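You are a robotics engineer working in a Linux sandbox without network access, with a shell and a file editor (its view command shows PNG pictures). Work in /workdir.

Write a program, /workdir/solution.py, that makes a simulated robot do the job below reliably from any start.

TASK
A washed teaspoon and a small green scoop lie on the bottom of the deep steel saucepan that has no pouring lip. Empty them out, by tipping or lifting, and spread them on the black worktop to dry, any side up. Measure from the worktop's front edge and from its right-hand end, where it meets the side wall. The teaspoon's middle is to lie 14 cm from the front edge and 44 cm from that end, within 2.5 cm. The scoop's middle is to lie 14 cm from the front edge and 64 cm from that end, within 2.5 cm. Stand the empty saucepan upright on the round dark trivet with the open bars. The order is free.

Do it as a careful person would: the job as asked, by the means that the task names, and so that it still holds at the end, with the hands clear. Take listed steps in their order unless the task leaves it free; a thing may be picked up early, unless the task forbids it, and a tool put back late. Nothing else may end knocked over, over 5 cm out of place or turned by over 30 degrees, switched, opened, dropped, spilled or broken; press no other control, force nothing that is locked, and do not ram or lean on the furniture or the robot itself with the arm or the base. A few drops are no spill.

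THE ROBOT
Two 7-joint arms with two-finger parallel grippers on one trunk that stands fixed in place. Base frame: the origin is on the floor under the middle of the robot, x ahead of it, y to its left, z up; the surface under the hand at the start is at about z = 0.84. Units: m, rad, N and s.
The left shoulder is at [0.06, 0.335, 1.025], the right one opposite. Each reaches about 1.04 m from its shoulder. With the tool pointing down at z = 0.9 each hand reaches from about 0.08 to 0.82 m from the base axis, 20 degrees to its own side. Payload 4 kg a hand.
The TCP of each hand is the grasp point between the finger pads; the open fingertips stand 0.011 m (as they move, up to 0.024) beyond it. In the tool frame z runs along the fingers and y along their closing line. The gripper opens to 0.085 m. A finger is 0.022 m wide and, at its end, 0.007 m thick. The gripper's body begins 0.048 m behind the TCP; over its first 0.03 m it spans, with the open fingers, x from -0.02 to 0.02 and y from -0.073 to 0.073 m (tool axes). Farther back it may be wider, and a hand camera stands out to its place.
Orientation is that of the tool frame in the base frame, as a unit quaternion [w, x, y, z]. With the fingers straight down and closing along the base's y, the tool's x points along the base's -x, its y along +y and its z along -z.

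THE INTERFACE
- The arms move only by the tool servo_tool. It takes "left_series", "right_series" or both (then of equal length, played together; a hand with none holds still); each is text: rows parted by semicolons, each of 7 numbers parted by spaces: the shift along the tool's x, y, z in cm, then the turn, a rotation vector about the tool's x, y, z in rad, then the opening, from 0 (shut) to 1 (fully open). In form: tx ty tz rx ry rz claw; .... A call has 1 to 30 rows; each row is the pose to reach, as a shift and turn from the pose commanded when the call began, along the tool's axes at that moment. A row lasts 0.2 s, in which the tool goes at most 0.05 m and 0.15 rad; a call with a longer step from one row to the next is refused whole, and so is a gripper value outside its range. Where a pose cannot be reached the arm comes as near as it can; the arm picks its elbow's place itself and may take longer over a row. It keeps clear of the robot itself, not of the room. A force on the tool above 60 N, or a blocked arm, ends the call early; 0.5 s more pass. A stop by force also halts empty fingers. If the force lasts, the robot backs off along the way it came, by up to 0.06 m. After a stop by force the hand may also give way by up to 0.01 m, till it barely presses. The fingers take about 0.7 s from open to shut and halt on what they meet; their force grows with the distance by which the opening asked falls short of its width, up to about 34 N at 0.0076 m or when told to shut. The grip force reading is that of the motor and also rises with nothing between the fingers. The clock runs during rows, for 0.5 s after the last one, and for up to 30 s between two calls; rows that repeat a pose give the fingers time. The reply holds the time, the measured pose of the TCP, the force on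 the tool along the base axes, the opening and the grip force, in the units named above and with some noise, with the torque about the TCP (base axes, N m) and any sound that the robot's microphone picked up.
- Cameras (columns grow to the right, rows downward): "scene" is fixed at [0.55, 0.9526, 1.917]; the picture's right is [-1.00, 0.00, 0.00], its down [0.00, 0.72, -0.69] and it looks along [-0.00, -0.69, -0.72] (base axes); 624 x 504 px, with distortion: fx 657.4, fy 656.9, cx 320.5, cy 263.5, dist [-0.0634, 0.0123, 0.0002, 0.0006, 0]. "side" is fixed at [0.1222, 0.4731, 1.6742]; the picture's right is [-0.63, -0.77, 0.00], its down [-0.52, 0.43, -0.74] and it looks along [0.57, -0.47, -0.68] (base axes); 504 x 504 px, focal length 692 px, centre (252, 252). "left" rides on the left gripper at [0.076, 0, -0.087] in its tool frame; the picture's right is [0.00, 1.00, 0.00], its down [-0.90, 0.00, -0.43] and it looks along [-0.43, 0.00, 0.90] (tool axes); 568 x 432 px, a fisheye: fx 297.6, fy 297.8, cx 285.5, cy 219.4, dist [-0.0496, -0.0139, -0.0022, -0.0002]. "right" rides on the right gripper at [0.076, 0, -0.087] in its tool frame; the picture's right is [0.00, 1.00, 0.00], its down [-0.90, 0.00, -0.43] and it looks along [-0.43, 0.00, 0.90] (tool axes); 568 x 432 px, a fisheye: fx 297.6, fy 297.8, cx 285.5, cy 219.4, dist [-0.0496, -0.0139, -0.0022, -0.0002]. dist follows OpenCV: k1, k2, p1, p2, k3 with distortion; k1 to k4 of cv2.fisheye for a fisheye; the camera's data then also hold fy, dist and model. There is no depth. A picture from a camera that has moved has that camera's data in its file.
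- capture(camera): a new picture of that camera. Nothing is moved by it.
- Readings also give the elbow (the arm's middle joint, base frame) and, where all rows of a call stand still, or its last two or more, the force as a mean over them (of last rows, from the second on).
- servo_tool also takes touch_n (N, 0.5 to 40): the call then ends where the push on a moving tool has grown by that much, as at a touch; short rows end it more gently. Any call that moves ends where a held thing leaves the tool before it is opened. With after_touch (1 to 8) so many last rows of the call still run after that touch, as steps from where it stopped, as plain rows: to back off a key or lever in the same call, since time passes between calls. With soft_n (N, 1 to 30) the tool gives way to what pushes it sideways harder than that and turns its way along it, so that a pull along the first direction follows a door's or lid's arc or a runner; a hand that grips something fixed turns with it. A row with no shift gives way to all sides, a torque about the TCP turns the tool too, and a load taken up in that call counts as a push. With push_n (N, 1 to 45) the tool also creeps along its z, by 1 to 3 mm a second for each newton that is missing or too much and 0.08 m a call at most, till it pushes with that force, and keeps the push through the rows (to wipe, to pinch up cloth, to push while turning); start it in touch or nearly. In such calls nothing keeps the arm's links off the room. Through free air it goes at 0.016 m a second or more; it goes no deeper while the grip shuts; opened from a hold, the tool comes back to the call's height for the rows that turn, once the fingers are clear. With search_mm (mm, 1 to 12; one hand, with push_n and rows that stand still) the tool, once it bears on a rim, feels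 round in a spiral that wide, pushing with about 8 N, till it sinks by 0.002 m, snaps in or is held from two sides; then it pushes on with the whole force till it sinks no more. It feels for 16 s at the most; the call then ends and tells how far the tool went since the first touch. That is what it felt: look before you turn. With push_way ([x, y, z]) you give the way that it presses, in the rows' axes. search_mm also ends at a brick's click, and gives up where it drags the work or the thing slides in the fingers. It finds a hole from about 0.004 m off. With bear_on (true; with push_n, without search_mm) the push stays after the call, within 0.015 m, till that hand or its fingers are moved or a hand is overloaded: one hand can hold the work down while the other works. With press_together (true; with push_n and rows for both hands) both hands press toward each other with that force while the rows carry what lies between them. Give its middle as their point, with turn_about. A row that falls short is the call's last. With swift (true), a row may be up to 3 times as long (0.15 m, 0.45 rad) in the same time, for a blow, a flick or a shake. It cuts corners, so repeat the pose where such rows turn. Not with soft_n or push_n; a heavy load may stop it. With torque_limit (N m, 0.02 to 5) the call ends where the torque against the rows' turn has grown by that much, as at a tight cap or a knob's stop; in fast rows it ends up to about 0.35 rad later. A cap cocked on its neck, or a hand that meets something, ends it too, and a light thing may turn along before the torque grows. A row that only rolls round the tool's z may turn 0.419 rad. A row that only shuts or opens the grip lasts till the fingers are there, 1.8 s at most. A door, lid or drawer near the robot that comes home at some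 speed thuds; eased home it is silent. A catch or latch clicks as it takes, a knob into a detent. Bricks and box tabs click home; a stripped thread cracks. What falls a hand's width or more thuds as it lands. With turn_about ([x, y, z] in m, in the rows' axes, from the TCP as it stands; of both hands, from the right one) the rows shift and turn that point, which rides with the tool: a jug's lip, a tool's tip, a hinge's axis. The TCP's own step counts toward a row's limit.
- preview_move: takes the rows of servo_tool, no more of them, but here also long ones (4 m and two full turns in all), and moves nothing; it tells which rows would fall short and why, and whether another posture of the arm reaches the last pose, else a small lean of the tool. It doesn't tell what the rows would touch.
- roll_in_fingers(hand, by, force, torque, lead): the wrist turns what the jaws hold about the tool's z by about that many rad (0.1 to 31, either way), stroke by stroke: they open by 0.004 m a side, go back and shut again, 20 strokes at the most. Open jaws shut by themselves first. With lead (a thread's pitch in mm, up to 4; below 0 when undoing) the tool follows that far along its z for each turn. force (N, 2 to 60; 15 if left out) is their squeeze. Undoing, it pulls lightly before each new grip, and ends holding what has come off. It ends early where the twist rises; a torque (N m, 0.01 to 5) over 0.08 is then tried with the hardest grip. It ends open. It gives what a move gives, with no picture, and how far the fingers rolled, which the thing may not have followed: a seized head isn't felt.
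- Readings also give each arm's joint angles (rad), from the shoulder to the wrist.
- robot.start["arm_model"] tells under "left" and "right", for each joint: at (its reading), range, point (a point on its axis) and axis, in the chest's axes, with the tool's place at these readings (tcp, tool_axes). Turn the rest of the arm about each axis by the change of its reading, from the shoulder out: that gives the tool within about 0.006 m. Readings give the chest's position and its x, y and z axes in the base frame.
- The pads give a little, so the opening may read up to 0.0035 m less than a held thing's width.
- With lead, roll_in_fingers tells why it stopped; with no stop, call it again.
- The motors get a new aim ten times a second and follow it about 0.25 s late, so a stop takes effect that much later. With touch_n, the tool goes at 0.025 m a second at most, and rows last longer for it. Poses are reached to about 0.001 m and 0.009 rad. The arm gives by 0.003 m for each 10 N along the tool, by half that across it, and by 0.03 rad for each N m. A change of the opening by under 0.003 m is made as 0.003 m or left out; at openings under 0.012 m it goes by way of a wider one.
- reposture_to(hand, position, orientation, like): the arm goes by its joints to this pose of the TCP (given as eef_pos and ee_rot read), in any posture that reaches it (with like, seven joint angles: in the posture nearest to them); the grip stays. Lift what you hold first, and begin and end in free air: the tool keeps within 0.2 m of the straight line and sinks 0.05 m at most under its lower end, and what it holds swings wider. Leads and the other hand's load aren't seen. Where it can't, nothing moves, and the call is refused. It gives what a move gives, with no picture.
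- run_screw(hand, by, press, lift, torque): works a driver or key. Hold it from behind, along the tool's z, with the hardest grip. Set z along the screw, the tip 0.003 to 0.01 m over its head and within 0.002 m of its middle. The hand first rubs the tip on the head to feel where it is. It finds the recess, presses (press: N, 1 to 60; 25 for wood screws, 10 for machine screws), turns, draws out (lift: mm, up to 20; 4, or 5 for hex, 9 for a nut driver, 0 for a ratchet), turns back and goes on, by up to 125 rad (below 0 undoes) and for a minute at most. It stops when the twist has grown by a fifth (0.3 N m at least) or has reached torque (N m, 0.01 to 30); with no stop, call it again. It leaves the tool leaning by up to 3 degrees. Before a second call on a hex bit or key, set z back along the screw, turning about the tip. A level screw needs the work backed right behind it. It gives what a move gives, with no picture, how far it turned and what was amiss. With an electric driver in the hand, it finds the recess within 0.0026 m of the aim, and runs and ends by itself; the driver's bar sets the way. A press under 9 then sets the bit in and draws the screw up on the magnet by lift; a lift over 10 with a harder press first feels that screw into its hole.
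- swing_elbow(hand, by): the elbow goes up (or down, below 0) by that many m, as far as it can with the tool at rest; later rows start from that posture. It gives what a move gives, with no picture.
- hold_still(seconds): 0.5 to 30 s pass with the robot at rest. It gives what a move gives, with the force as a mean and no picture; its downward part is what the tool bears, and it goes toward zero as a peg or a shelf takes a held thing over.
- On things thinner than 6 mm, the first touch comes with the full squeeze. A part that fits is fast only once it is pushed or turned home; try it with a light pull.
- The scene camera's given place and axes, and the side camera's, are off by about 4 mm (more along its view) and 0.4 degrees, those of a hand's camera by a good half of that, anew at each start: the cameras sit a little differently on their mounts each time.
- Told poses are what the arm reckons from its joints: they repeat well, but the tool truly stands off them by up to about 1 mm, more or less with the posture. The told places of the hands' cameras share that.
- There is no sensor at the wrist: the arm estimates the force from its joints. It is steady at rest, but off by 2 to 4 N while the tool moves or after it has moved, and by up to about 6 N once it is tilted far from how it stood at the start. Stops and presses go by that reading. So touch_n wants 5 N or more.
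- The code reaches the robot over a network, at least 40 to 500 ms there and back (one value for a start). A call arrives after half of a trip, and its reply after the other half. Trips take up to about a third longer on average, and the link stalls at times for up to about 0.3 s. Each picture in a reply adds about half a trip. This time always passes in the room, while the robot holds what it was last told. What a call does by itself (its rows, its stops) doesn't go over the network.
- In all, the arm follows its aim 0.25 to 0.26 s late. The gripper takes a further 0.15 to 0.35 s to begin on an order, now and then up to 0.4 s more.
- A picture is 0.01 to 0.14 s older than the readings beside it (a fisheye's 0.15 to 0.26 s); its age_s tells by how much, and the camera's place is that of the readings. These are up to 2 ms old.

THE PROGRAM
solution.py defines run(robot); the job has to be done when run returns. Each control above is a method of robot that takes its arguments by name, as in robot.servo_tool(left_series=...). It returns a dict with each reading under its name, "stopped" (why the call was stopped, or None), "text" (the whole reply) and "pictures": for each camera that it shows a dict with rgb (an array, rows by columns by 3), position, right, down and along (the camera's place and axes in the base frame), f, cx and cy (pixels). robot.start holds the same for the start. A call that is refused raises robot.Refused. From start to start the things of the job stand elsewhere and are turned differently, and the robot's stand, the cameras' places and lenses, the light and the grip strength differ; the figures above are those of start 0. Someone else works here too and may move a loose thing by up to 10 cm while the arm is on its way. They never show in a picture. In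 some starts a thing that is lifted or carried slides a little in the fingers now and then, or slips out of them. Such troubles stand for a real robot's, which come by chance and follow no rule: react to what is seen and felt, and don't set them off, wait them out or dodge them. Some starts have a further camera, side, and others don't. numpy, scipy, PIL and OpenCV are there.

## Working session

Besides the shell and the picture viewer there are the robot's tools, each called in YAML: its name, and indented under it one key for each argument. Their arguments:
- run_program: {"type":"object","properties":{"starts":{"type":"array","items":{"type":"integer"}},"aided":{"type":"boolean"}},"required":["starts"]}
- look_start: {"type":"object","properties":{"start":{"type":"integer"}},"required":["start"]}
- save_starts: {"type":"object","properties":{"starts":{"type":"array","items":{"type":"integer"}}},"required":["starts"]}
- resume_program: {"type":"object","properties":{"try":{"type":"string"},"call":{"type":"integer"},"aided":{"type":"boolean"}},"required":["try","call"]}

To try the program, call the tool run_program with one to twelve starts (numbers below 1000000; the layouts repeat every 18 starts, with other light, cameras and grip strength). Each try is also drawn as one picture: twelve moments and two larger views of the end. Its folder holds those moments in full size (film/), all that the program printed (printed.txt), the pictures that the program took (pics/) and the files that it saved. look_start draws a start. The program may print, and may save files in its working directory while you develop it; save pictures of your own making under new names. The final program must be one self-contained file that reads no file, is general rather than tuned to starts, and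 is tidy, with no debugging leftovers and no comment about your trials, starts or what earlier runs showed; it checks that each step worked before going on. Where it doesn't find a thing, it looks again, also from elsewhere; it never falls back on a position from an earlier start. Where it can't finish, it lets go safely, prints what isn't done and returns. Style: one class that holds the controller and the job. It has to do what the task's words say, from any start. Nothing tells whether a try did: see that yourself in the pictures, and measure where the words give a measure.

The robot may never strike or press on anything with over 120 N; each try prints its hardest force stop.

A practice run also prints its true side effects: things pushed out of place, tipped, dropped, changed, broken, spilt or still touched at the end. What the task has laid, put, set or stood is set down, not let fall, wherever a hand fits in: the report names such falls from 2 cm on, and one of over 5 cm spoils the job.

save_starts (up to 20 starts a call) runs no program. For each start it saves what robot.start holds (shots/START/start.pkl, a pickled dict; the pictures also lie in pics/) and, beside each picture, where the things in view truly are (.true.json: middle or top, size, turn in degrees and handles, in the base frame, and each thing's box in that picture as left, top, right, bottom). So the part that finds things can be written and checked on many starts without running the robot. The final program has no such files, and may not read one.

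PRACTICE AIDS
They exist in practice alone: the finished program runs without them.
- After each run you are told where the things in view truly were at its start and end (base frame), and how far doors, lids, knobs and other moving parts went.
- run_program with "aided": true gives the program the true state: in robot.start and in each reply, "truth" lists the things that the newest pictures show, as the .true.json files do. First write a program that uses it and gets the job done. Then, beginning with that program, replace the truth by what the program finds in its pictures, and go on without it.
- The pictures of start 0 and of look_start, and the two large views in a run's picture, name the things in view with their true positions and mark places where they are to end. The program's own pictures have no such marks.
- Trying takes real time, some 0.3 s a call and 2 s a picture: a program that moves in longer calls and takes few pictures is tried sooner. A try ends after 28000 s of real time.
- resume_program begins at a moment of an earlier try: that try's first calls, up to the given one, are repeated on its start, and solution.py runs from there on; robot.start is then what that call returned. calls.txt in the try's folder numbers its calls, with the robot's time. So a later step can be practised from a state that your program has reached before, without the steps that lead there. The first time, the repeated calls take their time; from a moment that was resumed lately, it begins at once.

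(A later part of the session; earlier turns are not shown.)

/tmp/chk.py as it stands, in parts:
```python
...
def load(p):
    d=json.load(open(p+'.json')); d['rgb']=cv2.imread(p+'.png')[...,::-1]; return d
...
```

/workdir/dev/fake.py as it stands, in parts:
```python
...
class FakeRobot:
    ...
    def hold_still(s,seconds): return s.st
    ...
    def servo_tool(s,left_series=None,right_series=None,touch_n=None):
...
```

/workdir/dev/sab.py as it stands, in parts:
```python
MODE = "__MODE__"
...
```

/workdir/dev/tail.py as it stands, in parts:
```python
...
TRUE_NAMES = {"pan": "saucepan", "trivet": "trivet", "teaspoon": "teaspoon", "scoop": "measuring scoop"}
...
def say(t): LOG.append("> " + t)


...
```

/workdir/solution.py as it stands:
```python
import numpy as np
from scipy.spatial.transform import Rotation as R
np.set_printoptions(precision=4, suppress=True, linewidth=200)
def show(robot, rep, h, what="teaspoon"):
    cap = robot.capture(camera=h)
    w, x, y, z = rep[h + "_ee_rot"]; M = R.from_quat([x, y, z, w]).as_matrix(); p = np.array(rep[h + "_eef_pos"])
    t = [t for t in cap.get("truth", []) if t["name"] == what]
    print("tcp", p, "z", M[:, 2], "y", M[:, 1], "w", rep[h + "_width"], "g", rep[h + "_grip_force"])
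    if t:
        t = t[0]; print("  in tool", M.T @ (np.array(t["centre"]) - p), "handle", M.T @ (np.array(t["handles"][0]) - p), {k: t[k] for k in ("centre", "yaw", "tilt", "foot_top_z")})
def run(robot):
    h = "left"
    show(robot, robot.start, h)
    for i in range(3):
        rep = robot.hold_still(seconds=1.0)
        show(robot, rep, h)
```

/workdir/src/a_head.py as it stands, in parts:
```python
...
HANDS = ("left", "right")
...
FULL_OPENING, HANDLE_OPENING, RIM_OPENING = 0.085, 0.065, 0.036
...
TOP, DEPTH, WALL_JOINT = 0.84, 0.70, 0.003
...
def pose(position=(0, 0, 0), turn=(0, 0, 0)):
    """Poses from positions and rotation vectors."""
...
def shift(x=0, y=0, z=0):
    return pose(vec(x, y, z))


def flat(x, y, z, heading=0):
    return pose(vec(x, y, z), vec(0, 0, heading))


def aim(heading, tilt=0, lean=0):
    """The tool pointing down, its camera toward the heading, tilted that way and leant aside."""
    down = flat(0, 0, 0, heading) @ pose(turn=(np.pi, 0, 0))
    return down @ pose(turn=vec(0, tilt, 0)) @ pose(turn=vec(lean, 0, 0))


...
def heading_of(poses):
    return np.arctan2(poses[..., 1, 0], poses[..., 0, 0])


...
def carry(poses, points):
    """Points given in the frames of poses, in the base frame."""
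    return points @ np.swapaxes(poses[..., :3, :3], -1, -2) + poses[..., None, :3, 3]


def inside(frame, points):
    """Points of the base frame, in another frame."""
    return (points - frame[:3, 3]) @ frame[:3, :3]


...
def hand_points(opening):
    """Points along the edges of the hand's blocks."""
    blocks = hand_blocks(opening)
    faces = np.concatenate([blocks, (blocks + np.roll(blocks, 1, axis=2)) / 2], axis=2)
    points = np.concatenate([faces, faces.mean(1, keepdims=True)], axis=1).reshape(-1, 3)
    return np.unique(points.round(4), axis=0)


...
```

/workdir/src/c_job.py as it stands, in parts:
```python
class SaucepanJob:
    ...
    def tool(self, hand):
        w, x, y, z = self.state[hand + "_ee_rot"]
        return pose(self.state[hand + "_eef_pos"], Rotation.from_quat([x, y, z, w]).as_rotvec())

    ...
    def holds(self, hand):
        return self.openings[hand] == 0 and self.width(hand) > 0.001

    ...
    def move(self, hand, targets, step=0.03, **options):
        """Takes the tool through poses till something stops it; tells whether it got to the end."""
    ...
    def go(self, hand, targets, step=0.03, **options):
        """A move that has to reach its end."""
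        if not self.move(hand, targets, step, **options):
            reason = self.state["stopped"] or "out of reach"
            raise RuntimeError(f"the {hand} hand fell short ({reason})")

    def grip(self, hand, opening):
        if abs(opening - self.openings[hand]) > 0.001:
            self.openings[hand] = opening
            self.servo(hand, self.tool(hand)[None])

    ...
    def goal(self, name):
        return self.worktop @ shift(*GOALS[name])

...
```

resume_program:
  try: "026_start2012"
  call: 56
  aided: true

```text
start 2012: the program ran to its end; ended at 165 s after 7 calls; force stops 0; side effects: teaspoon was dropped, not set down; picture: runs/029_start2012/film.png
truly, at the start (base frame, m): teaspoon middle [0.76, 0.1, 0.852], turned -90.0 degrees; black stone worktop top [0.74, 0.35, 0.84], turned -90.0 degrees; measuring scoop middle [0.71, 0.126, 0.854], turned -90.0 degrees; saucepan middle [0.823, 0.1, 0.889], turned 0.0 degrees; trivet middle [0.95, -0.211, 0.849], turned -48.0 degrees; kettle plug middle [0.526, -0.507, 1.028], turned 180.0 degrees; dish cloth middle [0.503, -0.388, 0.843], its own corners [[0.419, -0.298, 0.843], [0.413, -0.467, 0.843], [0.582, -0.474, 0.844], [0.587, -0.305, 0.843]], 100% lying open
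truly, at the end (base frame, m): teaspoon middle [0.708, 0.104, 0.891], turned -39.0 degrees; black stone worktop top [0.74, 0.35, 0.84], turned -90.0 degrees; measuring scoop middle [0.71, 0.126, 0.854], turned -90.0 degrees; saucepan middle [0.823, 0.1, 0.889], turned 0.0 degrees; trivet middle [0.95, -0.211, 0.849], turned -48.0 degrees; kettle plug middle [0.526, -0.507, 1.028], turned 180.0 degrees; side wall socket switch middle [0.572, -0.517, 1.04], turned to 0.0 degrees (shut 0.0, open 10.0); dish cloth middle [0.503, -0.388, 0.843], its own corners [[0.419, -0.298, 0.843], [0.413, -0.467, 0.843], [0.582, -0.474, 0.844], [0.587, -0.305, 0.843]], 100% lying open; left food cupboard door middle [0.435, 0.0, 0.481], turned to 0.0 degrees (shut 0.0, open 108.0); kettle base middle [0.67, -0.415, 0.852], turned -28.0 degrees; kettle cord middle [0.684, -0.509, 0.864]
truly, parts that move: side wall socket switch turns from 0 (shut) to 10 (open) degrees: 0 at the start, 0 to 0 on the way, 0 at the end; top drawer slides from 0 (shut) to 567 (open) mm: 0 at the start, 0 to 0 on the way, 0 at the end; left food cupboard door turns from 0 (shut) to 108 (open) degrees: 0 at the start, 0 to 0 on the way, 0 at the end
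tcp [ 0.4717 -0.0332  0.8958] z [ 0.0009 -0.0018 -1.    ] y [-0.7803  0.6254 -0.0018] w 0.0 g 17.2
  in tool [-0.2548 -0.0986  0.0048] handle [-0.255  -0.0844 -0.0083] {'centre': [0.708, 0.104, 0.891], 'yaw': -39.0, 'tilt': 43, 'foot_top_z': [0.837, 0.945]}
tcp [ 0.4717 -0.0332  0.8955] z [ 0.0009 -0.0018 -1.    ] y [-0.7803  0.6254 -0.0018] w 0.0 g 18.2
  in tool [-0.2548 -0.0986  0.0045] handle [-0.255  -0.0844 -0.0086] {'centre': [0.708, 0.104, 0.891], 'yaw': -39.0, 'tilt': 43, 'foot_top_z': [0.837, 0.945]}
tcp [ 0.4717 -0.0332  0.8954] z [ 0.0009 -0.0018 -1.    ] y [-0.7803  0.6254 -0.0018] w 0.0 g 18.0
  in tool [-0.2548 -0.0986  0.0044] handle [-0.255  -0.0844 -0.0087] {'centre': [0.708, 0.104, 0.891], 'yaw': -39.0, 'tilt': 43, 'foot_top_z': [0.837, 0.945]}
tcp [ 0.4717 -0.0332  0.8954] z [ 0.0009 -0.0018 -1.    ] y [-0.7803  0.6254 -0.0018] w 0.0 g 18.2
  in tool [-0.2548 -0.0986  0.0044] handle [-0.255  -0.0844 -0.0087] {'centre': [0.708, 0.104, 0.891], 'yaw': -39.0, 'tilt': 43, 'foot_top_z': [0.837, 0.945]}
```

```bash
cd /workdir && grep -h -o "w0.00[0-9]* g[23][0-9.]*\|w0.0[12][0-9]* g[23][0-9.]*" runs/027_start2012/log.txt | awk '{print $1,$2}' | sort | uniq -c | sort -rn | head -8 | tr '\n' ';'; cat > dev/probe.py <<'E'
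import numpy as np
from scipy.spatial.transform import Rotation as R
np.set_printoptions(precision=1, suppress=True, linewidth=200)
def show(robot, rep, h, what="teaspoon"):
    cap = robot.capture(camera=h)
    w, x, y, z = rep[h + "_ee_rot"]; M = R.from_quat([x, y, z, w]).as_matrix(); p = np.array(rep[h + "_eef_pos"])
    t = [t for t in cap.get("truth", []) if t["name"] == what]
    if t:
        t = t[0]; print(f"t{rep['clock']:.0f} w{rep[h + '_width']*1000:.1f}", 1000 * M.T @ (np.array(t["centre"]) - p), 1000 * M.T @ (np.array(t["handles"][0]) - p), t["tilt"], (rep.get("stopped") or "")[:18])
def run(robot):
    h = "left"
    show(robot, robot.start, h)
    for i in range(3):
        rep = robot.hold_still(seconds=5.0)
        show(robot, rep, h)
    for i in range(14):
        d = 1 if i % 2 else -1
        rows = [f"{-d * 2.5 * k} 0 0 0 0 0 0" for k in (1, 2, 1, 0, -1, -2, -1, 0, 1, 2, 1, 0)]
        rep = robot.servo_tool(left_series="; ".join(rows))
        show(robot, rep, h)
        if rep["stopped"]: break
E
cp dev/probe.py solution.py
```

```text
      3 w0.02 g21.5;      2 w0.02 g20.9;      2 w0.0072 g21.3;      1 w0.02 g22.0;      1 w0.02 g21.7;      1 w0.02 g21.6;      1 w0.02 g21.2;      1 w0.02 g21.0;
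```

resume_program:
  try: "026_start2012"
  call: 17
  aided: true

```text
start 2012: the program ran to its end; ended at 126 s after 35 calls; force stops 0; side effects: teaspoon is still touched; picture: runs/030_start2012/film.png
truly, at the start (base frame, m): teaspoon middle [0.76, 0.1, 0.852], turned -90.0 degrees; black stone worktop top [0.74, 0.35, 0.84], turned -90.0 degrees; measuring scoop middle [0.71, 0.126, 0.854], turned -90.0 degrees; saucepan middle [0.823, 0.1, 0.889], turned 0.0 degrees; trivet middle [0.95, -0.211, 0.849], turned -48.0 degrees; kettle plug middle [0.526, -0.507, 1.028], turned 180.0 degrees; dish cloth middle [0.503, -0.388, 0.843], its own corners [[0.419, -0.298, 0.843], [0.413, -0.467, 0.843], [0.582, -0.474, 0.844], [0.587, -0.305, 0.843]], 100% lying open
truly, at the end (base frame, m): teaspoon middle [0.756, 0.1, 0.972], turned -93.0 degrees; black stone worktop top [0.74, 0.35, 0.84], turned -90.0 degrees; measuring scoop middle [0.71, 0.126, 0.854], turned -90.0 degrees; saucepan middle [0.823, 0.1, 0.889], turned 0.0 degrees; trivet middle [0.95, -0.211, 0.849], turned -48.0 degrees; kettle plug middle [0.526, -0.507, 1.028], turned 180.0 degrees; jar lid middle [0.695, 0.358, 0.943], turned -90.0 degrees; side wall socket switch middle [0.572, -0.517, 1.04], turned to 0.0 degrees (shut 0.0, open 10.0); milk powder jar middle [0.695, 0.358, 0.894], turned -90.0 degrees; dish cloth middle [0.503, -0.388, 0.843], its own corners [[0.419, -0.298, 0.843], [0.413, -0.467, 0.843], [0.582, -0.474, 0.844], [0.587, -0.305, 0.843]], 100% lying open; kettle base middle [0.67, -0.415, 0.852], turned -28.0 degrees; top drawer middle [0.677, 0.455, 0.726], slid to 0.0 (shut 0.0, open 0.567); kettle cord middle [0.684, -0.509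, 0.864]
truly, parts that move: side wall socket switch turns from 0 (shut) to 10 (open) degrees: 0 at the start, 0 to 0 on the way, 0 at the end; top drawer slides from 0 (shut) to 567 (open) mm: 0 at the start, 0 to 0 on the way, 0 at the end
t59 w7.2 [10.5 -0.  18.2] [-9.5 -1.3 17.4] 2 
t65 w7.2 [10.2  0.1 18.8] [-9.8 -1.2 18. ] 2 
t71 w7.2 [10.2  0.1 18.8] [-9.8 -1.2 18. ] 2 
t77 w7.2 [10.2  0.1 18.8] [-9.8 -1.2 18. ] 3 
t80 w7.2 [ 9.7 -0.1 19.7] [-9.1 -1.5 17.9] 3 
t84 w7.2 [10.5 -0.2 19.1] [-9.3 -1.7 17.2] 3 
t87 w7.2 [10.  -0.2 20.1] [-9.9 -0.7 18. ] 3 
t91 w7.2 [10.3 -0.3 19.1] [-9.7 -0.8 17. ] 3 
t94 w7.2 [10.1 -0.7 19.3] [-9.9 -1.  18.1] 3 
t98 w7.2 [ 9.8 -0.3 19.4] [-9.1 -0.7 17.5] 4 
t101 w7.2 [10.6 -0.2 18.9] [-9.4 -0.5 17.8] 4 
t105 w3.2 [10.8  2.  18.7] [-8.9 -0.6 16.1] 76 
t108 w3.2 [ 9.7  1.5 18.3] [-9.  -1.1 15.8] 76 
t112 w2.7 [11.6  2.1 14.9] [-6.7 -1.1  9.5] 76 
t115 w3.2 [10.5  2.4 16.1] [-8.  -0.6 11.6] 76 
t119 w3.2 [10.6  2.4 16.2] [-7.8 -0.8 10.9] 76 
t122 w3.2 [10.6  2.4 16.5] [-7.7 -0.9 11.1] 76 
t126 w3.2 [10.9  2.2 15.1] [-7.6 -0.9 10.7] 76
```

```bash
cd /workdir && grep -o "sag [0-9.-]*" runs/027_start2012/log.txt | tr '\n' ' '; echo; python3 - <<'E'
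import re,glob
for f in sorted(glob.glob('/workdir/runs/*/log.txt')):
    if int(f.split('/')[-2][:3])<12: continue
    L=open(f).read().split('\n')
    for i,l in enumerate(L):
        if 'fetch teaspoon' in l or 'fetch scoop' in l:
            ws=[]
            for m in L[i+1:i+30]:
                if 'fetch teaspoon' in m or 'fetch scoop' in m: break
                k=re.search(r' w([\d.]+) g([\d.]+)',m)
                if k and float(k.group(2))>10 and 'servo' in m: ws.append(f"{1000*float(k.group(1)):.1f}"); g=k.group(2)
            print(f.split('/')[-2].replace('start',''),l.split('fetch ')[1][:40].replace('teaspoon','sp').replace('scoop','sc'),' '.join(ws[:5]),'g'+g[:2],end=' | ' if 'teaspoon' in l else '\n')
E
cat dev/sab.py | head -70
```

```text
sag 1.0 sag 1.0 sag 1.0 sag 0.8 sag 1.0 sag 1.0 sag 0.8 sag 0.8 


MODE = "__MODE__"
_Dev = DevJob
class DevJob(_Dev):
    offs = [(0.03, 0.0), (-0.03, 0.10), (-0.13, 0.03), (0.0, -0.06), (-0.06, 0.06)]
    blind = False
    drops = 0
    def plan_carry(s, pan, batches=6):
        if "B" in MODE and batches == 6 and s.offs and not s.blind:
            true = s.places["trivet"]; s.places["trivet"] = shift(*s.offs[0]) @ true
            plan = super().plan_carry(pan, batches)
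            if plan:
                say(f"SABOTAGE trivet belief off by {s.offs[0]}"); s.offs = s.offs[1:]; s.blind = True
            else:
                s.places["trivet"] = true
            return plan
        return super().plan_carry(pan, batches)
    def spot_trivet(s, view):
        return False if s.blind else super().spot_trivet(view)
    def carry_pan(s, *a):
        try: super().carry_pan(*a)
        finally: s.blind = False
    def grasps(s, name):
        if "A" in MODE and name == "scoop" and s.in_pan(s.places[name]) and s.mishaps < 2:
            real = s.places[name]; pan = s.places["pan"]
            # grasps as if the scoop lay along the wall, on its nearer side
            side = np.sign(inside(real, pan[:3, 3])[1])
            s.places["pan"] = flat(*(real @ shift(-0.004, side * 0.061))[:2, 3], pan[2, 3], heading_of(pan))
            found = super().grasps(name); s.places["pan"] = pan
            return [g for g in found if pan_gap(pan, carry(real @ g[0], hand_points(g[1])), True).min() > 0.003]
        return super().grasps(name)
    def move(s, hand, targets, step=0.03, **o):
        if "C" in MODE and step == 0.002 and sys._getframe(1).f_code.co_name == "fetch" and s.drops % 3 < 2:
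            s.drops += 1; say("SABOTAGE drop")
            T = shift(0.03, 0.0, 0.07) @ s.tool(hand)
            super().move(hand, [T, T @ pose(turn=(0.9 * (-1) ** s.drops, 0, 0))], 0.02)
            s.grip(hand, 0.06); super().move(hand, shift(z=0.03) @ T, 0.02)
            raise RuntimeError("sabotage drop")
        if "C" in MODE and step == 0.002 and sys._getframe(1).f_code.co_name == "fetch": s.drops += 1
        return super().move(hand, targets, step, **o)Traceback (most recent call last):
  File "<stdin>", line 12, in <module>
NameError: name 'g' is not defined
```

```bash
cd /workdir && python3 - <<'E'
import re,glob
for f in sorted(glob.glob('/workdir/runs/*/log.txt')):
    if int(f.split('/')[-2][:3])<18: continue
    L=open(f).read().split('\n')
    for i,l in enumerate(L):
        if 'fetch teaspoon' in l:
            ws=[];g=''
            for m in L[i+1:i+20]:
                if 'fetch teaspoon' in m or 'fetch scoop' in m: break
                k=re.search(r' w([\d.]+) g([\d.]+)',m)
                if k and float(k.group(2))>10 and 'servo' in m: ws.append(f"{1000*float(k.group(1)):.1f}"); g=k.group(2)
            print(f.split('/')[-2].replace('start',''),l.split('fetch ')[1][9:40],' '.join(ws[:4]),'g'+g[:2])
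E
python3 -c "
import json,glob
t=json.load(open(glob.glob('/workdir/shots/0/pics/*left*.true.json')[0])) if glob.glob('/workdir/shots/0/pics/*left*.true.json') else None
t=json.load(open(glob.glob('/workdir/shots/0/pics/*scene*.true.json')[0]))
t=t if isinstance(t,list) else t.get('things',t)
print([x for x in t if x['name'] in('teaspoon','measuring scoop')])"
```

```text
018_1 l tilt12 ln-12 o25 w7 gap11 7.7 7.7 7.7 7.7 g22
018_10 l tilt6 ln-6 o25 w7 gap12 6.8 6.8 6.8 6.8 g31
018_3 l tilt6 ln-6 o25 w7 gap10 7.6 7.6 7.6 7.6 g44
018_6 l tilt12 ln-12 o25 w7 gap11 6.9 6.9 6.9 6.9 g22
019_12 l tilt12 ln-12 o25 w7 gap11 7.6 7.6 2.9 2.9 g28
019_14 l tilt13 ln-12 o25 w7 gap13 3.2 3.2 3.2 3.2 g34
019_4 l tilt13 ln-12 o25 w7 gap13 7.2 7.2 7.2 7.2 g36
019_5 l tilt13 ln-12 o25 w7 gap13 7.2 7.2 7.2 7.2 g40
019_7 l tilt13 ln-12 o25 w7 gap13 7.1 7.1 3.1 3.1 g15
019_8 l tilt12 ln-12 o25 w7 gap11 7.1 7.1 2.8 3.1 g31
020_5 l tilt13 ln-12 o25 w7 gap13 7.2 7.2 7.2 7.2 g40
020_7 l tilt13 ln-12 o25 w7 gap12 7.1 7.1 7.1 7.1 g20
021_15 l tilt8 ln6 o25 w7 gap11 7.1 7.1 7.1 7.1 g37
021_15 l tilt0 ln0 o25 w7 gap42 3.7 3.1 3.1 3.1 g32
021_15 l tilt0 ln0 o25 w7 gap73 6.8 6.8 6.8 6.8 g36
021_17 l tilt6 ln-6 o25 w7 gap13 7.2 7.2 7.2 7.2 g22
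021_17 l tilt6 ln0 o25 w7 gap51 7.2 7.2 7.2 7.2 g22
021_17 l tilt6 ln0 o25 w7 gap92 7.2 7.2 7.2 7.2 g22
025_101 l tilt6 ln-6 o25 w7 gap12 7.2 7.2 7.2 7.2 g36
027_2012 l tilt13 ln-12 o25 w7 gap13 7.2 7.2 7.2 7.2 g21
[{'name': 'teaspoon', 'centre': [0.71, 0.15, 0.852], 'size': [0.14, 0.029, 0.014], 'yaw': -90.0, 'tilt': 0, 'foot_top_z': [0.845, 0.859], 'handles': [[0.71, 0.169, 0.852]], 'box': [233, 319, 247, 359]}, {'name': 'measuring scoop', 'centre': [0.66, 0.176, 0.854], 'size': [0.08, 0.028, 0.018], 'yaw': -90.0, 'tilt': 0, 'foot_top_z': [0.845, 0.863], 'handles': [[0.66, 0.198, 0.861]], 'box': [257, 338, 271, 357]}]
```

```bash
cd /workdir && cat > dev/griptest.py <<'E'


np.set_printoptions(precision=1, suppress=True, linewidth=200)
class Test(SaucepanJob):
    def __init__(s, robot):
        s.robot = robot; s.state = robot.start; s.h = "left"
        s.openings = {h: min(s.width(h), FULL_OPENING) for h in HANDS}
        s.out = open("grip.txt", "w")
    def truth(s):
        for _ in range(2):
            t = [t for t in s.robot.capture(camera=s.h).get("truth", []) if t["name"] == WHAT]
            if t: return t[0]
            s.move(s.h, shift(z=0.05) @ s.tool(s.h))
    def place(s, t):
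        d = np.array(t["handles"][0]) - t["centre"]; yaw = np.radians(t["yaw"])
        if np.cos(yaw - np.arctan2(d[1], d[0])) < 0: yaw += np.pi
        return flat(*t["centre"][:2], TOP, yaw)
    def rel(s, t):
        return 1000 * inside(s.tool(s.h), np.array(t["handles"][0]))
    def grasp(s, place, along, width, tilt, lean, twist=0.0):
        opening = width + 0.018
        flip = 0 if np.cos(heading_of(place) - heading_of(s.home)) > 0 else np.pi
        hold = flat(along, 0, 0.008, s.flip + flip + twist) @ aim(0, tilt, lean)
        lowest = carry(hold, np.vstack([hand_points(opening), hand_points(width)]))[:, 2].min()
        hold = hold @ shift(z=(lowest - 0.001) / -hold[2, 2]); grasp = place @ hold; h = s.h
        s.openings[h] = opening
        s.go(h, [shift(z=0.05) @ grasp, shift(z=0.012) @ grasp], 0.025)
        s.move(h, shift(z=-0.005) @ grasp, 0.0015, touch_n=6)
        low = [carry(grasp, hand_points(span))[:, 2].min() for span in (opening, width)]
        height = s.tool(h)[2, 3] + max(low[0] - low[1] + 0.0005, -0.0015)
        s.go(h, shift(z=0.005) @ s.tool(h)); s.go(h, shift(z=height - grasp[2, 3]) @ grasp)
        s.grip(h, 0.0)
        return hold, opening, flip
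    def away(s):
        s.move(s.h, shift(z=0.03) @ s.tool(s.h), 0.02); s.openings[s.h] = 0.07
        s.move(s.h, s.home @ flat(0, 0, 0.12, s.flip) @ aim(0), 0.03)
    def turn_over(s, t):
        hold, opening, flip = s.grasp(s.place(t), 0.02 if WHAT == "teaspoon" else 0.003, 0.008, 0, 0)
        T = s.home @ flat(0, 0, 0.06, flip) @ hold
        s.move(s.h, shift(z=0.03) @ s.tool(s.h), 0.02)
        s.move(s.h, [T, T @ pose(turn=(s.rng.choice([-1, 1]) * s.rng.uniform(0.85, 1.05), 0, 0))], 0.025)
        s.grip(s.h, 0.06); s.away()
    def work(s):
        s.rng = np.random.default_rng(SEED); t = s.truth(); p = s.place(t)
        s.home = flat(p[0, 3] + HOME[0], p[1, 3] + HOME[1], TOP, heading_of(p))
        s.flip = 0 if np.cos(heading_of(s.tool(s.h)) - heading_of(s.home)) > 0 else np.pi
        for down, along, width, tilt, lean in CONFIGS:
            t = s.truth()
            for _ in range(10):
                if (t["tilt"] > 90) == down: break
                s.turn_over(t); t = s.truth()
            err = s.rng.normal(0, 1, 3) * (0.002, 0.0015, 0.03)
            hold, opening, flip = s.grasp(s.place(t) @ flat(err[0], err[1], 0, err[2]), along, width, np.radians(tilt), np.radians(lean) * s.rng.choice([-1, 1]))
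            log = f"tilt{t['tilt']:3.0f} top{(t['foot_top_z'][1] - TOP) * 1000:3.0f} hz{(t['handles'][0][2] - TOP) * 1000:3.0f} along{along * 1000:4.0f} t{tilt} ln{lean:2d} g{s.state[s.h + '_grip_force']:.0f} w {s.width(s.h) * 1000:.1f}"
            lay = s.home @ flat(0, 0, 0, flip) @ hold; up = shift(z=0.025)
            ok = s.move(s.h, up @ s.tool(s.h), 0.015) and s.holds(s.h); log += f" {s.width(s.h) * 1000:.1f}"
            for k in range(2):
                if ok:
                    ok = s.move(s.h, [up @ s.home @ flat(a, b, c, flip + d) @ hold for a, b, c, d in ((0.05, 0.03, 0.01, 0.3), (-0.05, -0.02, 0, -0.3), (0, 0.04, 0.03, 0.3), (0.03, -0.04, 0, -0.2), (0, 0, 0, 0))], 0.025) and s.holds(s.h)
                    log += f" {s.width(s.h) * 1000:.1f}"
            if ok:
                t = s.truth(); log += f" roll{t['tilt']:.0f}"
                s.move(s.h, shift(z=-0.005) @ lay, 0.003, touch_n=6)
            else:
                log += " LOST"
            s.out.write(log + "\n"); s.out.flush()
            s.grip(s.h, opening); s.away()
def run(robot):
    Test(robot).work()
E
cat > dev/gt.sh <<'E'
#!/bin/bash
# gt.sh "python settings"
cd /workdir; (cat src/a_head.py src/b_see.py src/c_job.py; echo; echo 'WHAT="teaspoon"; SEED=0; HOME=(0.0,-0.02)'; echo "$1"; cat dev/griptest.py) > solution.py
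E
chmod +x dev/gt.sh; dev/gt.sh 'CONFIGS=[(d,a,w,0,l) for d in (False,True) for a,w in ((-0.048,0.028),(-0.016,0.005),(-0.005,0.005),(0.01,0.007),(0.03,0.008),(0.045,0.009)) for l in (0,12,12,18)]'; python3 -c "import solution"
```

```text
(no output)
```

resume_program:
  try: "027_start2012"
  call: 24
  aided: true

```text
start 2012: the program crashed; ended at 107 s after 25 calls; force stops 0; side effects: none; picture: runs/031_start2012/film.png
truly, at the start (base frame, m): teaspoon middle [0.76, 0.1, 0.852], turned -90.0 degrees; black stone worktop top [0.74, 0.35, 0.84], turned -90.0 degrees; measuring scoop middle [0.71, 0.126, 0.854], turned -90.0 degrees; saucepan middle [0.823, 0.1, 0.889], turned 0.0 degrees; trivet middle [0.95, -0.211, 0.849], turned -48.0 degrees; kettle plug middle [0.526, -0.507, 1.028], turned 180.0 degrees; dish cloth middle [0.503, -0.388, 0.843], its own corners [[0.419, -0.298, 0.843], [0.413, -0.467, 0.843], [0.582, -0.474, 0.844], [0.587, -0.305, 0.843]], 100% lying open
truly, at the end (base frame, m): teaspoon middle [0.532, -0.097, 0.847], turned -79.0 degrees; black stone worktop top [0.74, 0.35, 0.84], turned -90.0 degrees; measuring scoop middle [0.71, 0.126, 0.854], turned -90.0 degrees; saucepan middle [0.823, 0.1, 0.889], turned 0.0 degrees; trivet middle [0.95, -0.211, 0.849], turned -48.0 degrees; kettle plug middle [0.526, -0.507, 1.028], turned 180.0 degrees; side wall socket switch middle [0.572, -0.517, 1.04], turned to 0.0 degrees (shut 0.0, open 10.0); dish cloth middle [0.503, -0.388, 0.843], its own corners [[0.419, -0.298, 0.843], [0.413, -0.467, 0.843], [0.582, -0.474, 0.844], [0.587, -0.305, 0.843]], 100% lying open; kettle base middle [0.67, -0.415, 0.852], turned -28.0 degrees; kettle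 cord middle [0.684, -0.509, 0.864]
truly, parts that move: side wall socket switch turns from 0 (shut) to 10 (open) degrees: 0 at the start, 0 to 0 on the way, 0 at the end; top drawer slides from 0 (shut) to 567 (open) mm: 0 at the start, 0 to 0 on the way, 0 at the end; second drawer slides from 0 (shut) to 567 (open) mm: 0 at the start, 0 to 0 on the way, 0 at the end; left food cupboard door turns from 0 (shut) to 108 (open) degrees: 0 at the start, 0 to 0 on the way, 0 at the end; right food cupboard door turns from 0 (shut) to 80 (open) degrees: 0 at the start, 0 to 0 on the way, 0 at the end
Traceback (most recent call last):
  File "solution.py", line 1445, in run
    Test(robot).work()
    ~~~~~~~~~~~~~~~~^^
  File "solution.py", line 1429, in work
    hold, opening, flip = s.grasp(s.place(t) @ flat(err[0], err[1], 0, err[2]), along, width, np.radians(tilt), np.radians(lean) * s.rng.choice([-1, 1]))
                          ~~~~~~~^^^^^^^^^^^^^^^^^^^^^^^^^^^^^^^^^^^^^^^^^^^^^^^^^^^^^^^^^^^^^^^^^^^^^^^^^^^^^^^^^^^^^^^^^^^^^^^^^^^^^^^^^^^^^^^^^^^^^^^^
  File "solution.py", line 1403, in grasp
    s.go(h, [shift(z=0.05) @ grasp, shift(z=0.012) @ grasp], 0.025)
    ~~~~^^^^^^^^^^^^^^^^^^^^^^^^^^^^^^^^^^^^^^^^^^^^^^^^^^^^^^^^^^^
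  File "solution.py", line 832, in go
    raise RuntimeError(f"the {hand} hand fell short ({reason})")
RuntimeError: the left hand fell short (out of reach)
```

```bash
cd /workdir; cat runs/$(ls runs | tail -1)/grip.txt
```

```text
tilt  0 top 14 hz  7 along -48 t0 ln 0 g22 w 28.4 28.4 0.0 LOST
tilt 13 top 18 hz  7 along -48 t0 ln12 g22 w 28.4 28.4 28.4 LOST
```

```bash
cd /workdir && dev/gt.sh 'HOME=(-0.01,0.3);CONFIGS=[(d,a,w,0,l) for d in (False,True) for a,w in ((0.01,0.007),(-0.016,0.005),(-0.005,0.005),(0.03,0.008),(0.045,0.009)) for l in (0,12,12,18)]'; python3 -c "import solution"
```

```text
(no output)
```

resume_program:
  try: "027_start2012"
  call: 24
  aided: true

```text
start 2012: the program ran to its end; ended at 1282 s after 666 calls; force stops 0; side effects: none; picture: runs/032_start2012/film.png
truly, at the start (base frame, m): teaspoon middle [0.76, 0.1, 0.852], turned -90.0 degrees; black stone worktop top [0.74, 0.35, 0.84], turned -90.0 degrees; measuring scoop middle [0.71, 0.126, 0.854], turned -90.0 degrees; saucepan middle [0.823, 0.1, 0.889], turned 0.0 degrees; trivet middle [0.95, -0.211, 0.849], turned -48.0 degrees; kettle plug middle [0.526, -0.507, 1.028], turned 180.0 degrees; dish cloth middle [0.503, -0.388, 0.843], its own corners [[0.419, -0.298, 0.843], [0.413, -0.467, 0.843], [0.582, -0.474, 0.844], [0.587, -0.305, 0.843]], 100% lying open
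truly, at the end (base frame, m): teaspoon middle [0.534, 0.2, 0.848], turned -90.0 degrees; black stone worktop top [0.74, 0.35, 0.84], turned -90.0 degrees; measuring scoop middle [0.71, 0.126, 0.854], turned -90.0 degrees; saucepan middle [0.823, 0.1, 0.889], turned 0.0 degrees; trivet middle [0.95, -0.211, 0.849], turned -48.0 degrees; kettle plug middle [0.526, -0.507, 1.028], turned 180.0 degrees; jar lid middle [0.695, 0.358, 0.943], turned -90.0 degrees; milk powder jar middle [0.695, 0.358, 0.894], turned -90.0 degrees; side wall socket switch middle [0.572, -0.517, 1.04], turned to 0.0 degrees (shut 0.0, open 10.0); dish cloth middle [0.503, -0.388, 0.843], its own corners [[0.419, -0.298, 0.843], [0.413, -0.467, 0.843], [0.582, -0.474, 0.844], [0.587, -0.305, 0.843]], 100% lying open; top drawer middle [0.677, 0.455, 0.726], slid to 0.0 (shut 0.0, open 0.567); kettle base middle [0.67, -0.415, 0.852], turned -28.0 degrees; kettle cord middle [0.684, -0.509, 0.864]
truly, parts that move: side wall socket switch turns from 0 (shut) to 10 (open) degrees: 0 at the start, 0 to 0 on the way, 0 at the end; left food cupboard door turns from 0 (shut) to 108 (open) degrees: 0 at the start, 0 to 0 on the way, 0 at the end; top drawer slides from 0 (shut) to 567 (open) mm: 0 at the start, 0 to 0 on the way, 0 at the end; second drawer slides from 0 (shut) to 567 (open) mm: 0 at the start, 0 to 0 on the way, 0 at the end
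```

```bash
cd /workdir; cat runs/$(ls runs | tail -1)/grip.txt
```

```text
tilt  0 top 14 hz  7 along  10 t0 ln 0 g22 w 7.2 7.2 0.0 LOST
tilt  0 top 14 hz  7 along  10 t0 ln12 g21 w 7.2 7.2 7.2 7.2 roll10
tilt 13 top 18 hz  7 along  10 t0 ln12 g22 w 7.2 0.0 LOST
tilt  5 top 15 hz  7 along  10 t0 ln18 g16 w 2.7 2.7 0.0 LOST
tilt  5 top 15 hz  7 along -16 t0 ln 0 g21 w 6.4 6.4 6.4 0.0 LOST
tilt  0 top 14 hz  7 along -16 t0 ln12 g21 w 6.8 6.8 0.0 LOST
tilt 13 top 18 hz  7 along -16 t0 ln12 g21 w 6.0 6.0 6.0 6.0 roll12
tilt 13 top 18 hz  7 along -16 t0 ln18 g21 w 6.4 6.4 6.4 6.4 roll17
tilt 13 top 18 hz  7 along  -5 t0 ln 0 g20 w 6.0 0.0 LOST
tilt  5 top 15 hz  7 along  -5 t0 ln12 g20 w 6.0 6.0 0.0 LOST
tilt 18 top 19 hz  7 along  -5 t0 ln12 g20 w 6.0 6.0 6.0 0.0 LOST
tilt 18 top 19 hz  7 along  -5 t0 ln18 g20 w 6.0 6.0 6.0 6.0 roll17
tilt 18 top 19 hz  7 along  30 t0 ln 0 g21 w 8.4 8.4 2.7 0.0 LOST
tilt 18 top 19 hz  7 along  30 t0 ln12 g16 w 2.7 2.7 2.7 2.7 roll79
tilt  5 top 15 hz  7 along  30 t0 ln12 g22 w 8.0 8.0 8.0 8.0 roll4
tilt  5 top 15 hz  7 along  30 t0 ln18 g18 w 2.7 2.7 2.7 2.7 roll68
tilt 13 top 18 hz  7 along  45 t0 ln 0 g17 w 2.7 2.7 2.7 2.7 roll86
tilt 13 top 18 hz  7 along  45 t0 ln12 g17 w 3.2 3.2 3.2 3.2 roll75
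tilt 13 top 18 hz  7 along  45 t0 ln12 g22 w 8.4 8.4 0.0 LOST
tilt  5 top 15 hz  7 along  45 t0 ln18 g16 w 2.0 0.0 LOST
tilt176 top 19 hz  9 along  10 t0 ln 0 g21 w 7.2 7.2 0.0 LOST
tilt176 top 19 hz  9 along  10 t0 ln12 g21 w 7.2 0.0 LOST
tilt176 top 19 hz  9 along  10 t0 ln12 g21 w 7.2 7.2 7.2 7.2 roll178
tilt176 top 19 hz  9 along  10 t0 ln18 g21 w 7.2 7.2 0.0 LOST
tilt176 top 19 hz  9 along -16 t0 ln 0 g21 w 6.4 6.4 0.0 LOST
tilt176 top 19 hz  9 along -16 t0 ln12 g21 w 6.0 6.0 0.0 LOST
tilt176 top 19 hz  9 along -16 t0 ln12 g20 w 6.0 6.0 6.0 6.0 roll174
tilt176 top 19 hz  9 along -16 t0 ln18 g16 w 0.0 0.0 LOST
tilt176 top 19 hz  9 along  -5 t0 ln 0 g20 w 6.4 6.4 6.4 0.0 LOST
tilt176 top 19 hz  9 along  -5 t0 ln12 g20 w 6.4 6.4 6.4 0.0 LOST
tilt176 top 19 hz  9 along  -5 t0 ln12 g21 w 6.0 6.0 6.0 0.0 LOST
tilt176 top 19 hz  9 along  -5 t0 ln18 g21 w 6.0 6.0 3.2 3.2 roll110
tilt176 top 19 hz  9 along  30 t0 ln 0 g22 w 8.0 8.0 0.0 LOST
tilt176 top 19 hz  9 along  30 t0 ln12 g22 w 8.0 8.0 0.0 LOST
tilt176 top 19 hz  9 along  30 t0 ln12 g22 w 8.0 8.0 8.0 8.0 roll175
tilt176 top 19 hz  9 along  30 t0 ln18 g22 w 8.0 8.0 8.0 0.0 LOST
tilt176 top 19 hz  9 along  45 t0 ln 0 g22 w 8.8 8.8 0.0 LOST
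tilt176 top 19 hz  9 along  45 t0 ln12 g22 w 8.8 8.8 8.8 0.0 LOST
tilt176 top 19 hz  9 along  45 t0 ln12 g22 w 8.8 8.8 8.8 8.8 roll167
tilt176 top 19 hz  9 along  45 t0 ln18 g22 w 8.8 8.8 8.8 8.8 roll177
```

```bash
cd /workdir && for r in 019_start4 018_start6; do grep -n "snap left look/find" runs/$r/log.txt | sed -n 1,4p | cut -c1-60; grep -m1 "detect teaspoon #2" runs/$r/log.txt; done; sed -i 's|t = s.truth(); log += f" roll{t\[.tilt.\]:.0f}"|pass|' dev/griptest.py; dev/gt.sh 'HOME=(0.0,0.1);CONFIGS=[(False,0.01,0.007,0,0)]*8'; python3 -c "import solution"
```

```text
40:#24 snap left look/find eye[ 0.543 -0.097  1.101] pan[0.8
43:#26 snap left look/find eye[0.739 0.101 1.142] pan[0.823 
66:#43 snap left look/find eye[0.7   0.1   1.141] pan[0.634 
88:#59 snap left look/find eye[0.543 0.103 1.101] pan[0.634 
   detect teaspoon #24 [ 0.546 -0.098  0.84 ] sure True err [-0. -4.  1.  0.]
17:#8 snap left look/find eye[0.733 0.164 1.168] pan[0.823 0
40:#24 snap left look/find eye[ 0.548 -0.045  1.101] pan[0.8
43:#26 snap left look/find eye[0.741 0.15  1.141] pan[0.823 
61:#37 snap left look/find eye[0.74  0.15  1.141] pan[0.823 
   detect teaspoon #24 [ 0.547 -0.042  0.84 ] sure True err [-1. -1.  0. -3.]
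```

resume_program:
  try: "019_start4"
  call: 24
  aided: true

```text
start 4: the program ran to its end; ended at 284 s after 105 calls; force stops 0; side effects: none; picture: runs/033_start4/film.png
truly, at the start (base frame, m): teaspoon middle [0.76, 0.1, 0.852], turned -90.0 degrees; black stone worktop top [0.74, 0.35, 0.84], turned -90.0 degrees; measuring scoop middle [0.71, 0.126, 0.854], turned -90.0 degrees; saucepan middle [0.823, 0.1, 0.889], turned 0.0 degrees; trivet middle [0.677, -0.16, 0.849], turned 97.0 degrees; kettle plug middle [0.526, -0.507, 1.028], turned 180.0 degrees; dish cloth middle [0.503, -0.388, 0.843], its own corners [[0.419, -0.298, 0.843], [0.413, -0.467, 0.843], [0.582, -0.474, 0.844], [0.587, -0.305, 0.843]], 100% lying open; side wall socket switch middle [0.572, -0.517, 1.04], turned to 0.0 degrees (shut 0.0, open 10.0); jar lid middle [0.695, 0.358, 0.943], turned -90.0 degrees; milk powder jar middle [0.695, 0.358, 0.894], turned -90.0 degrees; kettle base middle [0.67, -0.415, 0.852], turned -28.0 degrees
truly, at the end (base frame, m): teaspoon middle [0.542, 0.002, 0.847], turned -91.0 degrees; measuring scoop middle [0.71, 0.126, 0.854], turned -90.0 degrees; saucepan middle [0.823, 0.1, 0.889], turned 0.0 degrees; trivet middle [0.677, -0.16, 0.849], turned 97.0 degrees; kettle plug middle [0.526, -0.507, 1.028], turned 180.0 degrees; side wall socket switch middle [0.572, -0.517, 1.04], turned to 0.0 degrees (shut 0.0, open 10.0); dish cloth middle [0.503, -0.388, 0.843], its own corners [[0.419, -0.298, 0.843], [0.413, -0.467, 0.843], [0.582, -0.474, 0.844], [0.587, -0.305, 0.843]], 100% lying open; jar lid middle [0.695, 0.358, 0.943], turned -90.0 degrees; milk powder jar middle [0.695, 0.358, 0.894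], turned -90.0 degrees; kettle base middle [0.67, -0.415, 0.852], turned -28.0 degrees; kettle cord middle [0.684, -0.509, 0.864]
truly, parts that move: side wall socket switch turns from 0 (shut) to 10 (open) degrees: 0 at the start, 0 to 0 on the way, 0 at the end; top drawer slides from 0 (shut) to 567 (open) mm: 0 at the start, 0 to 0 on the way, 0 at the end; second drawer slides from 0 (shut) to 567 (open) mm: 0 at the start, 0 to 0 on the way, 0 at the end; left food cupboard door turns from 0 (shut) to 108 (open) degrees: 0 at the start, 0 to 0 on the way, 0 at the end
```

resume_program:
  try: "018_start6"
  call: 24
  aided: true

```text
start 6: the program ran to its end; ended at 253 s after 99 calls; force stops 0; side effects: none; picture: runs/034_start6/film.png
truly, at the start (base frame, m): teaspoon middle [0.76, 0.15, 0.852], turned -90.0 degrees; black stone worktop top [0.74, 0.4, 0.84], turned -90.0 degrees; measuring scoop middle [0.71, 0.176, 0.854], turned -90.0 degrees; saucepan middle [0.823, 0.15, 0.889], turned 0.0 degrees; trivet middle [0.992, -0.082, 0.849], turned 152.0 degrees; kettle plug middle [0.526, -0.457, 1.028], turned 180.0 degrees; dish cloth middle [0.503, -0.338, 0.843], its own corners [[0.419, -0.248, 0.843], [0.413, -0.417, 0.843], [0.582, -0.424, 0.844], [0.587, -0.255, 0.843]], 100% lying open; side wall socket switch middle [0.572, -0.467, 1.04], turned to 0.0 degrees (shut 0.0, open 10.0)
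truly, at the end (base frame, m): teaspoon middle [0.546, 0.059, 0.847], turned -91.0 degrees; black stone worktop top [0.74, 0.4, 0.84], turned -90.0 degrees; measuring scoop middle [0.71, 0.176, 0.854], turned -90.0 degrees; saucepan middle [0.823, 0.15, 0.889], turned 0.0 degrees; trivet middle [0.992, -0.082, 0.849], turned 152.0 degrees; kettle plug middle [0.526, -0.457, 1.028], turned 180.0 degrees; side wall socket switch middle [0.572, -0.467, 1.04], turned to 0.0 degrees (shut 0.0, open 10.0); dish cloth middle [0.503, -0.338, 0.843], its own corners [[0.419, -0.248, 0.843], [0.413, -0.417, 0.843], [0.582, -0.424, 0.844], [0.587, -0.255, 0.843]], 100% lying open; jar lid middle [0.695, 0.408, 0.943], turned -90.0 degrees; milk powder jar middle [0.695, 0.408, 0.894], turned -90.0 degrees; kettle base middle [0.67, -0.365, 0.852], turned -28.0 degrees; kettle cord middle [0.684, -0.459, 0.864]
truly, parts that move: side wall socket switch turns from 0 (shut) to 10 (open) degrees: 0 at the start, 0 to 0 on the way, 0 at the end; top drawer slides from 0 (shut) to 567 (open) mm: 0 at the start, 0 to 0 on the way, 0 at the end; left food cupboard door turns from 0 (shut) to 108 (open) degrees: 0 at the start, 0 to 0 on the way, 0 at the end
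```

```bash
cd /workdir; for r in $(ls runs | tail -2); do echo $r; cat runs/$r/grip.txt; done
```

```text
033_start4
tilt  5 top 15 hz  7 along  10 t0 ln 0 g36 w 7.2 7.2 7.2 7.2
tilt  5 top 15 hz  7 along  10 t0 ln 0 g36 w 6.7 6.7 6.7 6.7
tilt  5 top 15 hz  7 along  10 t0 ln 0 g36 w 7.2 7.2 7.2 7.2
tilt  0 top 14 hz  7 along  10 t0 ln 0 g36 w 7.2 7.2 7.2 7.2
tilt  5 top 15 hz  7 along  10 t0 ln 0 g36 w 6.7 6.7 6.7 6.7
tilt  5 top 15 hz  7 along  10 t0 ln 0 g36 w 7.2 7.2 7.2 7.2
tilt  5 top 15 hz  7 along  10 t0 ln 0 g37 w 7.2 7.2 7.2 7.2
tilt  5 top 15 hz  7 along  10 t0 ln 0 g36 w 7.2 7.2 7.2 7.2
034_start6
tilt  0 top 14 hz  7 along  10 t0 ln 0 g23 w 7.1 7.1 7.1 0.0 LOST
tilt  3 top 15 hz  7 along  10 t0 ln 0 g22 w 7.1 7.1 0.0 LOST
tilt 13 top 18 hz  7 along  10 t0 ln 0 g22 w 7.1 7.1 7.1 7.1
tilt  0 top 14 hz  7 along  10 t0 ln 0 g22 w 7.1 7.1 7.1 7.1
tilt 13 top 18 hz  7 along  10 t0 ln 0 g22 w 6.9 6.9 0.0 LOST
tilt  0 top 14 hz  7 along  10 t0 ln 0 g23 w 7.1 7.1 7.1 0.0 LOST
tilt 13 top 18 hz  7 along  10 t0 ln 0 g23 w 7.1 7.1 2.8 2.8
tilt 18 top 19 hz  7 along  10 t0 ln 0 g22 w 7.1 7.1 7.1 7.1
```

```bash
cd /workdir && cat build.sh && sed -n 60,110p dev/tail.py && cat >> dev/sab.py <<'E'


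if "D" in MODE:
    MOST_STEPS = 80
    _Dev2 = DevJob
    class DevJob(_Dev2):
        left = {"teaspoon": int(MODE.split("D")[1][0]), "scoop": int(MODE.split("D")[1][1])}
        dice = np.random.default_rng(int(MODE.split("D")[1][2:] or 0))
        def go(s, hand, targets, step=0.03, **o):
            f = sys._getframe(1)
            while f.f_code.co_name == "go": f = f.f_back
            if f.f_code.co_name == "fetch" and step == 0.025 and s.left[f.f_locals["name"]] > 0:
                name = f.f_locals["name"]; pan = s.places["pan"]; hold = np.linalg.inv(s.places[name]) @ f.f_locals["grasp"]
                way = np.arctan2(*(s.goal(name) - pan)[1::-1, 3]) + s.dice.uniform(-0.7, 0.7)
                radius = s.dice.uniform(0.03, 0.12)
                T = s.tool(hand); high = shift(z=max(0, pan[2, 3] + PAN_FLOOR + PAN_HEIGHT + 0.015 + hold[2, 3] - T[2, 3])) @ T
                middle = (high @ np.linalg.inv(hold))[:2, 3]
                to = shift(*(pan[:2, 3] + radius * np.array([np.cos(way), np.sin(way)]) - middle)) @ high
                super().move(hand, [high, to], 0.025)
                s.left[name] -= 1; s.grip(hand, 0.05); s.robot.hold_still(seconds=1.0)
                t = {t["name"]: t for t in s.robot.capture(camera=hand)["truth"]}.get(TRUE_NAMES[name])
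                say(f"DROP {name} r{radius:.3f} -> " + (f"r{np.hypot(*(t['centre'][:2] - pan[:2, 3])):.3f} z{np.array(t['foot_top_z']) - TOP} tilt{t['tilt']} mis{s.mishaps}" if t else "unseen"))
                s.mishaps = 0
                raise RuntimeError("sabotage drop")
            return super().go(hand, targets, step, **o)
E
./build.sh sab D88 && python3 -c "import solution"
```

```text
#!/bin/bash
# build.sh final | dev | truth
cd /workdir; cat src/[a-y]_*.py > solution.py
[ "$1" = dev ] && sed 's/__USE_TRUTH__/False/' dev/tail.py >> solution.py
[ "$1" = truth ] && sed 's/__USE_TRUTH__/True/' dev/tail.py >> solution.py
python3 -m py_compile solution.py && wc -l solution.py
if [ "$1" = sab ]; then sed 's/__USE_TRUTH__/False/' dev/tail.py >> solution.py; sed "s/__MODE__/$2/" dev/sab.py >> solution.py; python3 -m py_compile solution.py; fi
            if t is None or (a and name in GOALS and apart(true_pose(name, t), a[0]) > (a[1] if len(a) > 1 else 0.09) + 0.04): return None, False
            return true_pose(name, t), True
        return found, sure
    def fetch(s, name, hand, joints, path, opening, width):
        g = path[1]; say(f"#{s.robot.n} fetch {name}/{hand[0]} tilt{np.degrees(np.arccos(min(1,-g[2,2]))):.0f} ln{np.degrees(np.arcsin(g[2,1])):.0f} o{opening*1000:.0f} w{width*1000:.0f} gap{1000*pan_gap(s.places['pan'],carry(g,hand_points(opening)),s.in_pan(g)).min():.0f}")
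        super().fetch(name, hand, joints, path, opening, width)
    def turn_pan(s, hand, joints, path, pan):
        d = inside(s.places["pan"], path[1][:3, 3]); say(f"#{s.robot.n} turn/{hand[0]} at{np.degrees(np.arctan2(d[1],d[0])):.0f} tilt{np.degrees(np.arccos(min(1,-path[1][2,2]))):.0f} by{np.degrees(wrap(heading_of(pan)-heading_of(s.places['pan']))):.0f} to{pan[:2,3]}")
        super().turn_pan(hand, joints, path, pan)
    def check_pan(s, view):
        found = fit_pan(view, s.worktop, s.places["pan"], (0.004, 0.004, 0.002, 0, 0, 0.02))[0]
        rim = outline_fit(without_walls(view, s.worktop), rim_outline(), found[None], 0.002, least=0.15)[0]
        LOG.append(f"   detect check #{view['n']} {rim:.2f} {1000*apart(found, s.places['pan']):.0f}"); return super().check_pan(view)
    def find_pan(s):
        v = super().find_pan(); t = s.robot.truth.get("saucepan"); p = s.places["pan"]
        if t: LOG.append(f"   detect PAN z{p[2,3]:.3f} tilt{np.degrees(tilt_of(p)):.0f}/{t['tilt']}")
        return v
    def carry_pan(s, hand, joints, path):
        say(f"#{s.robot.n} carry/{hand[0]} by{np.degrees(wrap(heading_of(path[-1])-heading_of(path[0]))):.0f}")
        super().carry_pan(hand, joints, path)
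    def let_go(s):
        LOG.append("LET GO " + str(sys.exc_info()[1])); super().let_go()


_measure_sag = measure_sag
def measure_sag(view, worktop, pan):
    a = _measure_sag(view, worktop, pan); t = SHOTS_LOG[-1]["truth"].get("saucepan", {})
    LOG.append(f"   detect sag {np.degrees(a):.1f} t{t.get('tilt')} f{t.get('foot_top_z', [0])[0]}"); return a


_detect_ring = detect_ring
def detect_ring(view, worktop, pan):
    r, sc = _detect_ring(view, worktop, pan); t = SHOTS_LOG[-1]["truth"].get("trivet")
    LOG.append(f"   detect ring #{view.get('n')} {sc:.2f} {t and ((r[:2, 3] - t['centre'][:2]) * 1000).round(0)}"); return r, sc


def run(robot):
    job = DevJob(Spy(robot))
    try:
        job.work()
    except Exception:
        say(traceback.format_exc()); traceback.print_exc()
    finally:
        open("log.txt", "w").write("\n".join(LOG) + "\n")
        pickle.dump(dict(shots=SHOTS_LOG, clutter=job.clutter, worktop=job.worktop, start_truth=robot.start.get("truth")), open("log.pkl", "wb"))
1373 solution.py
```

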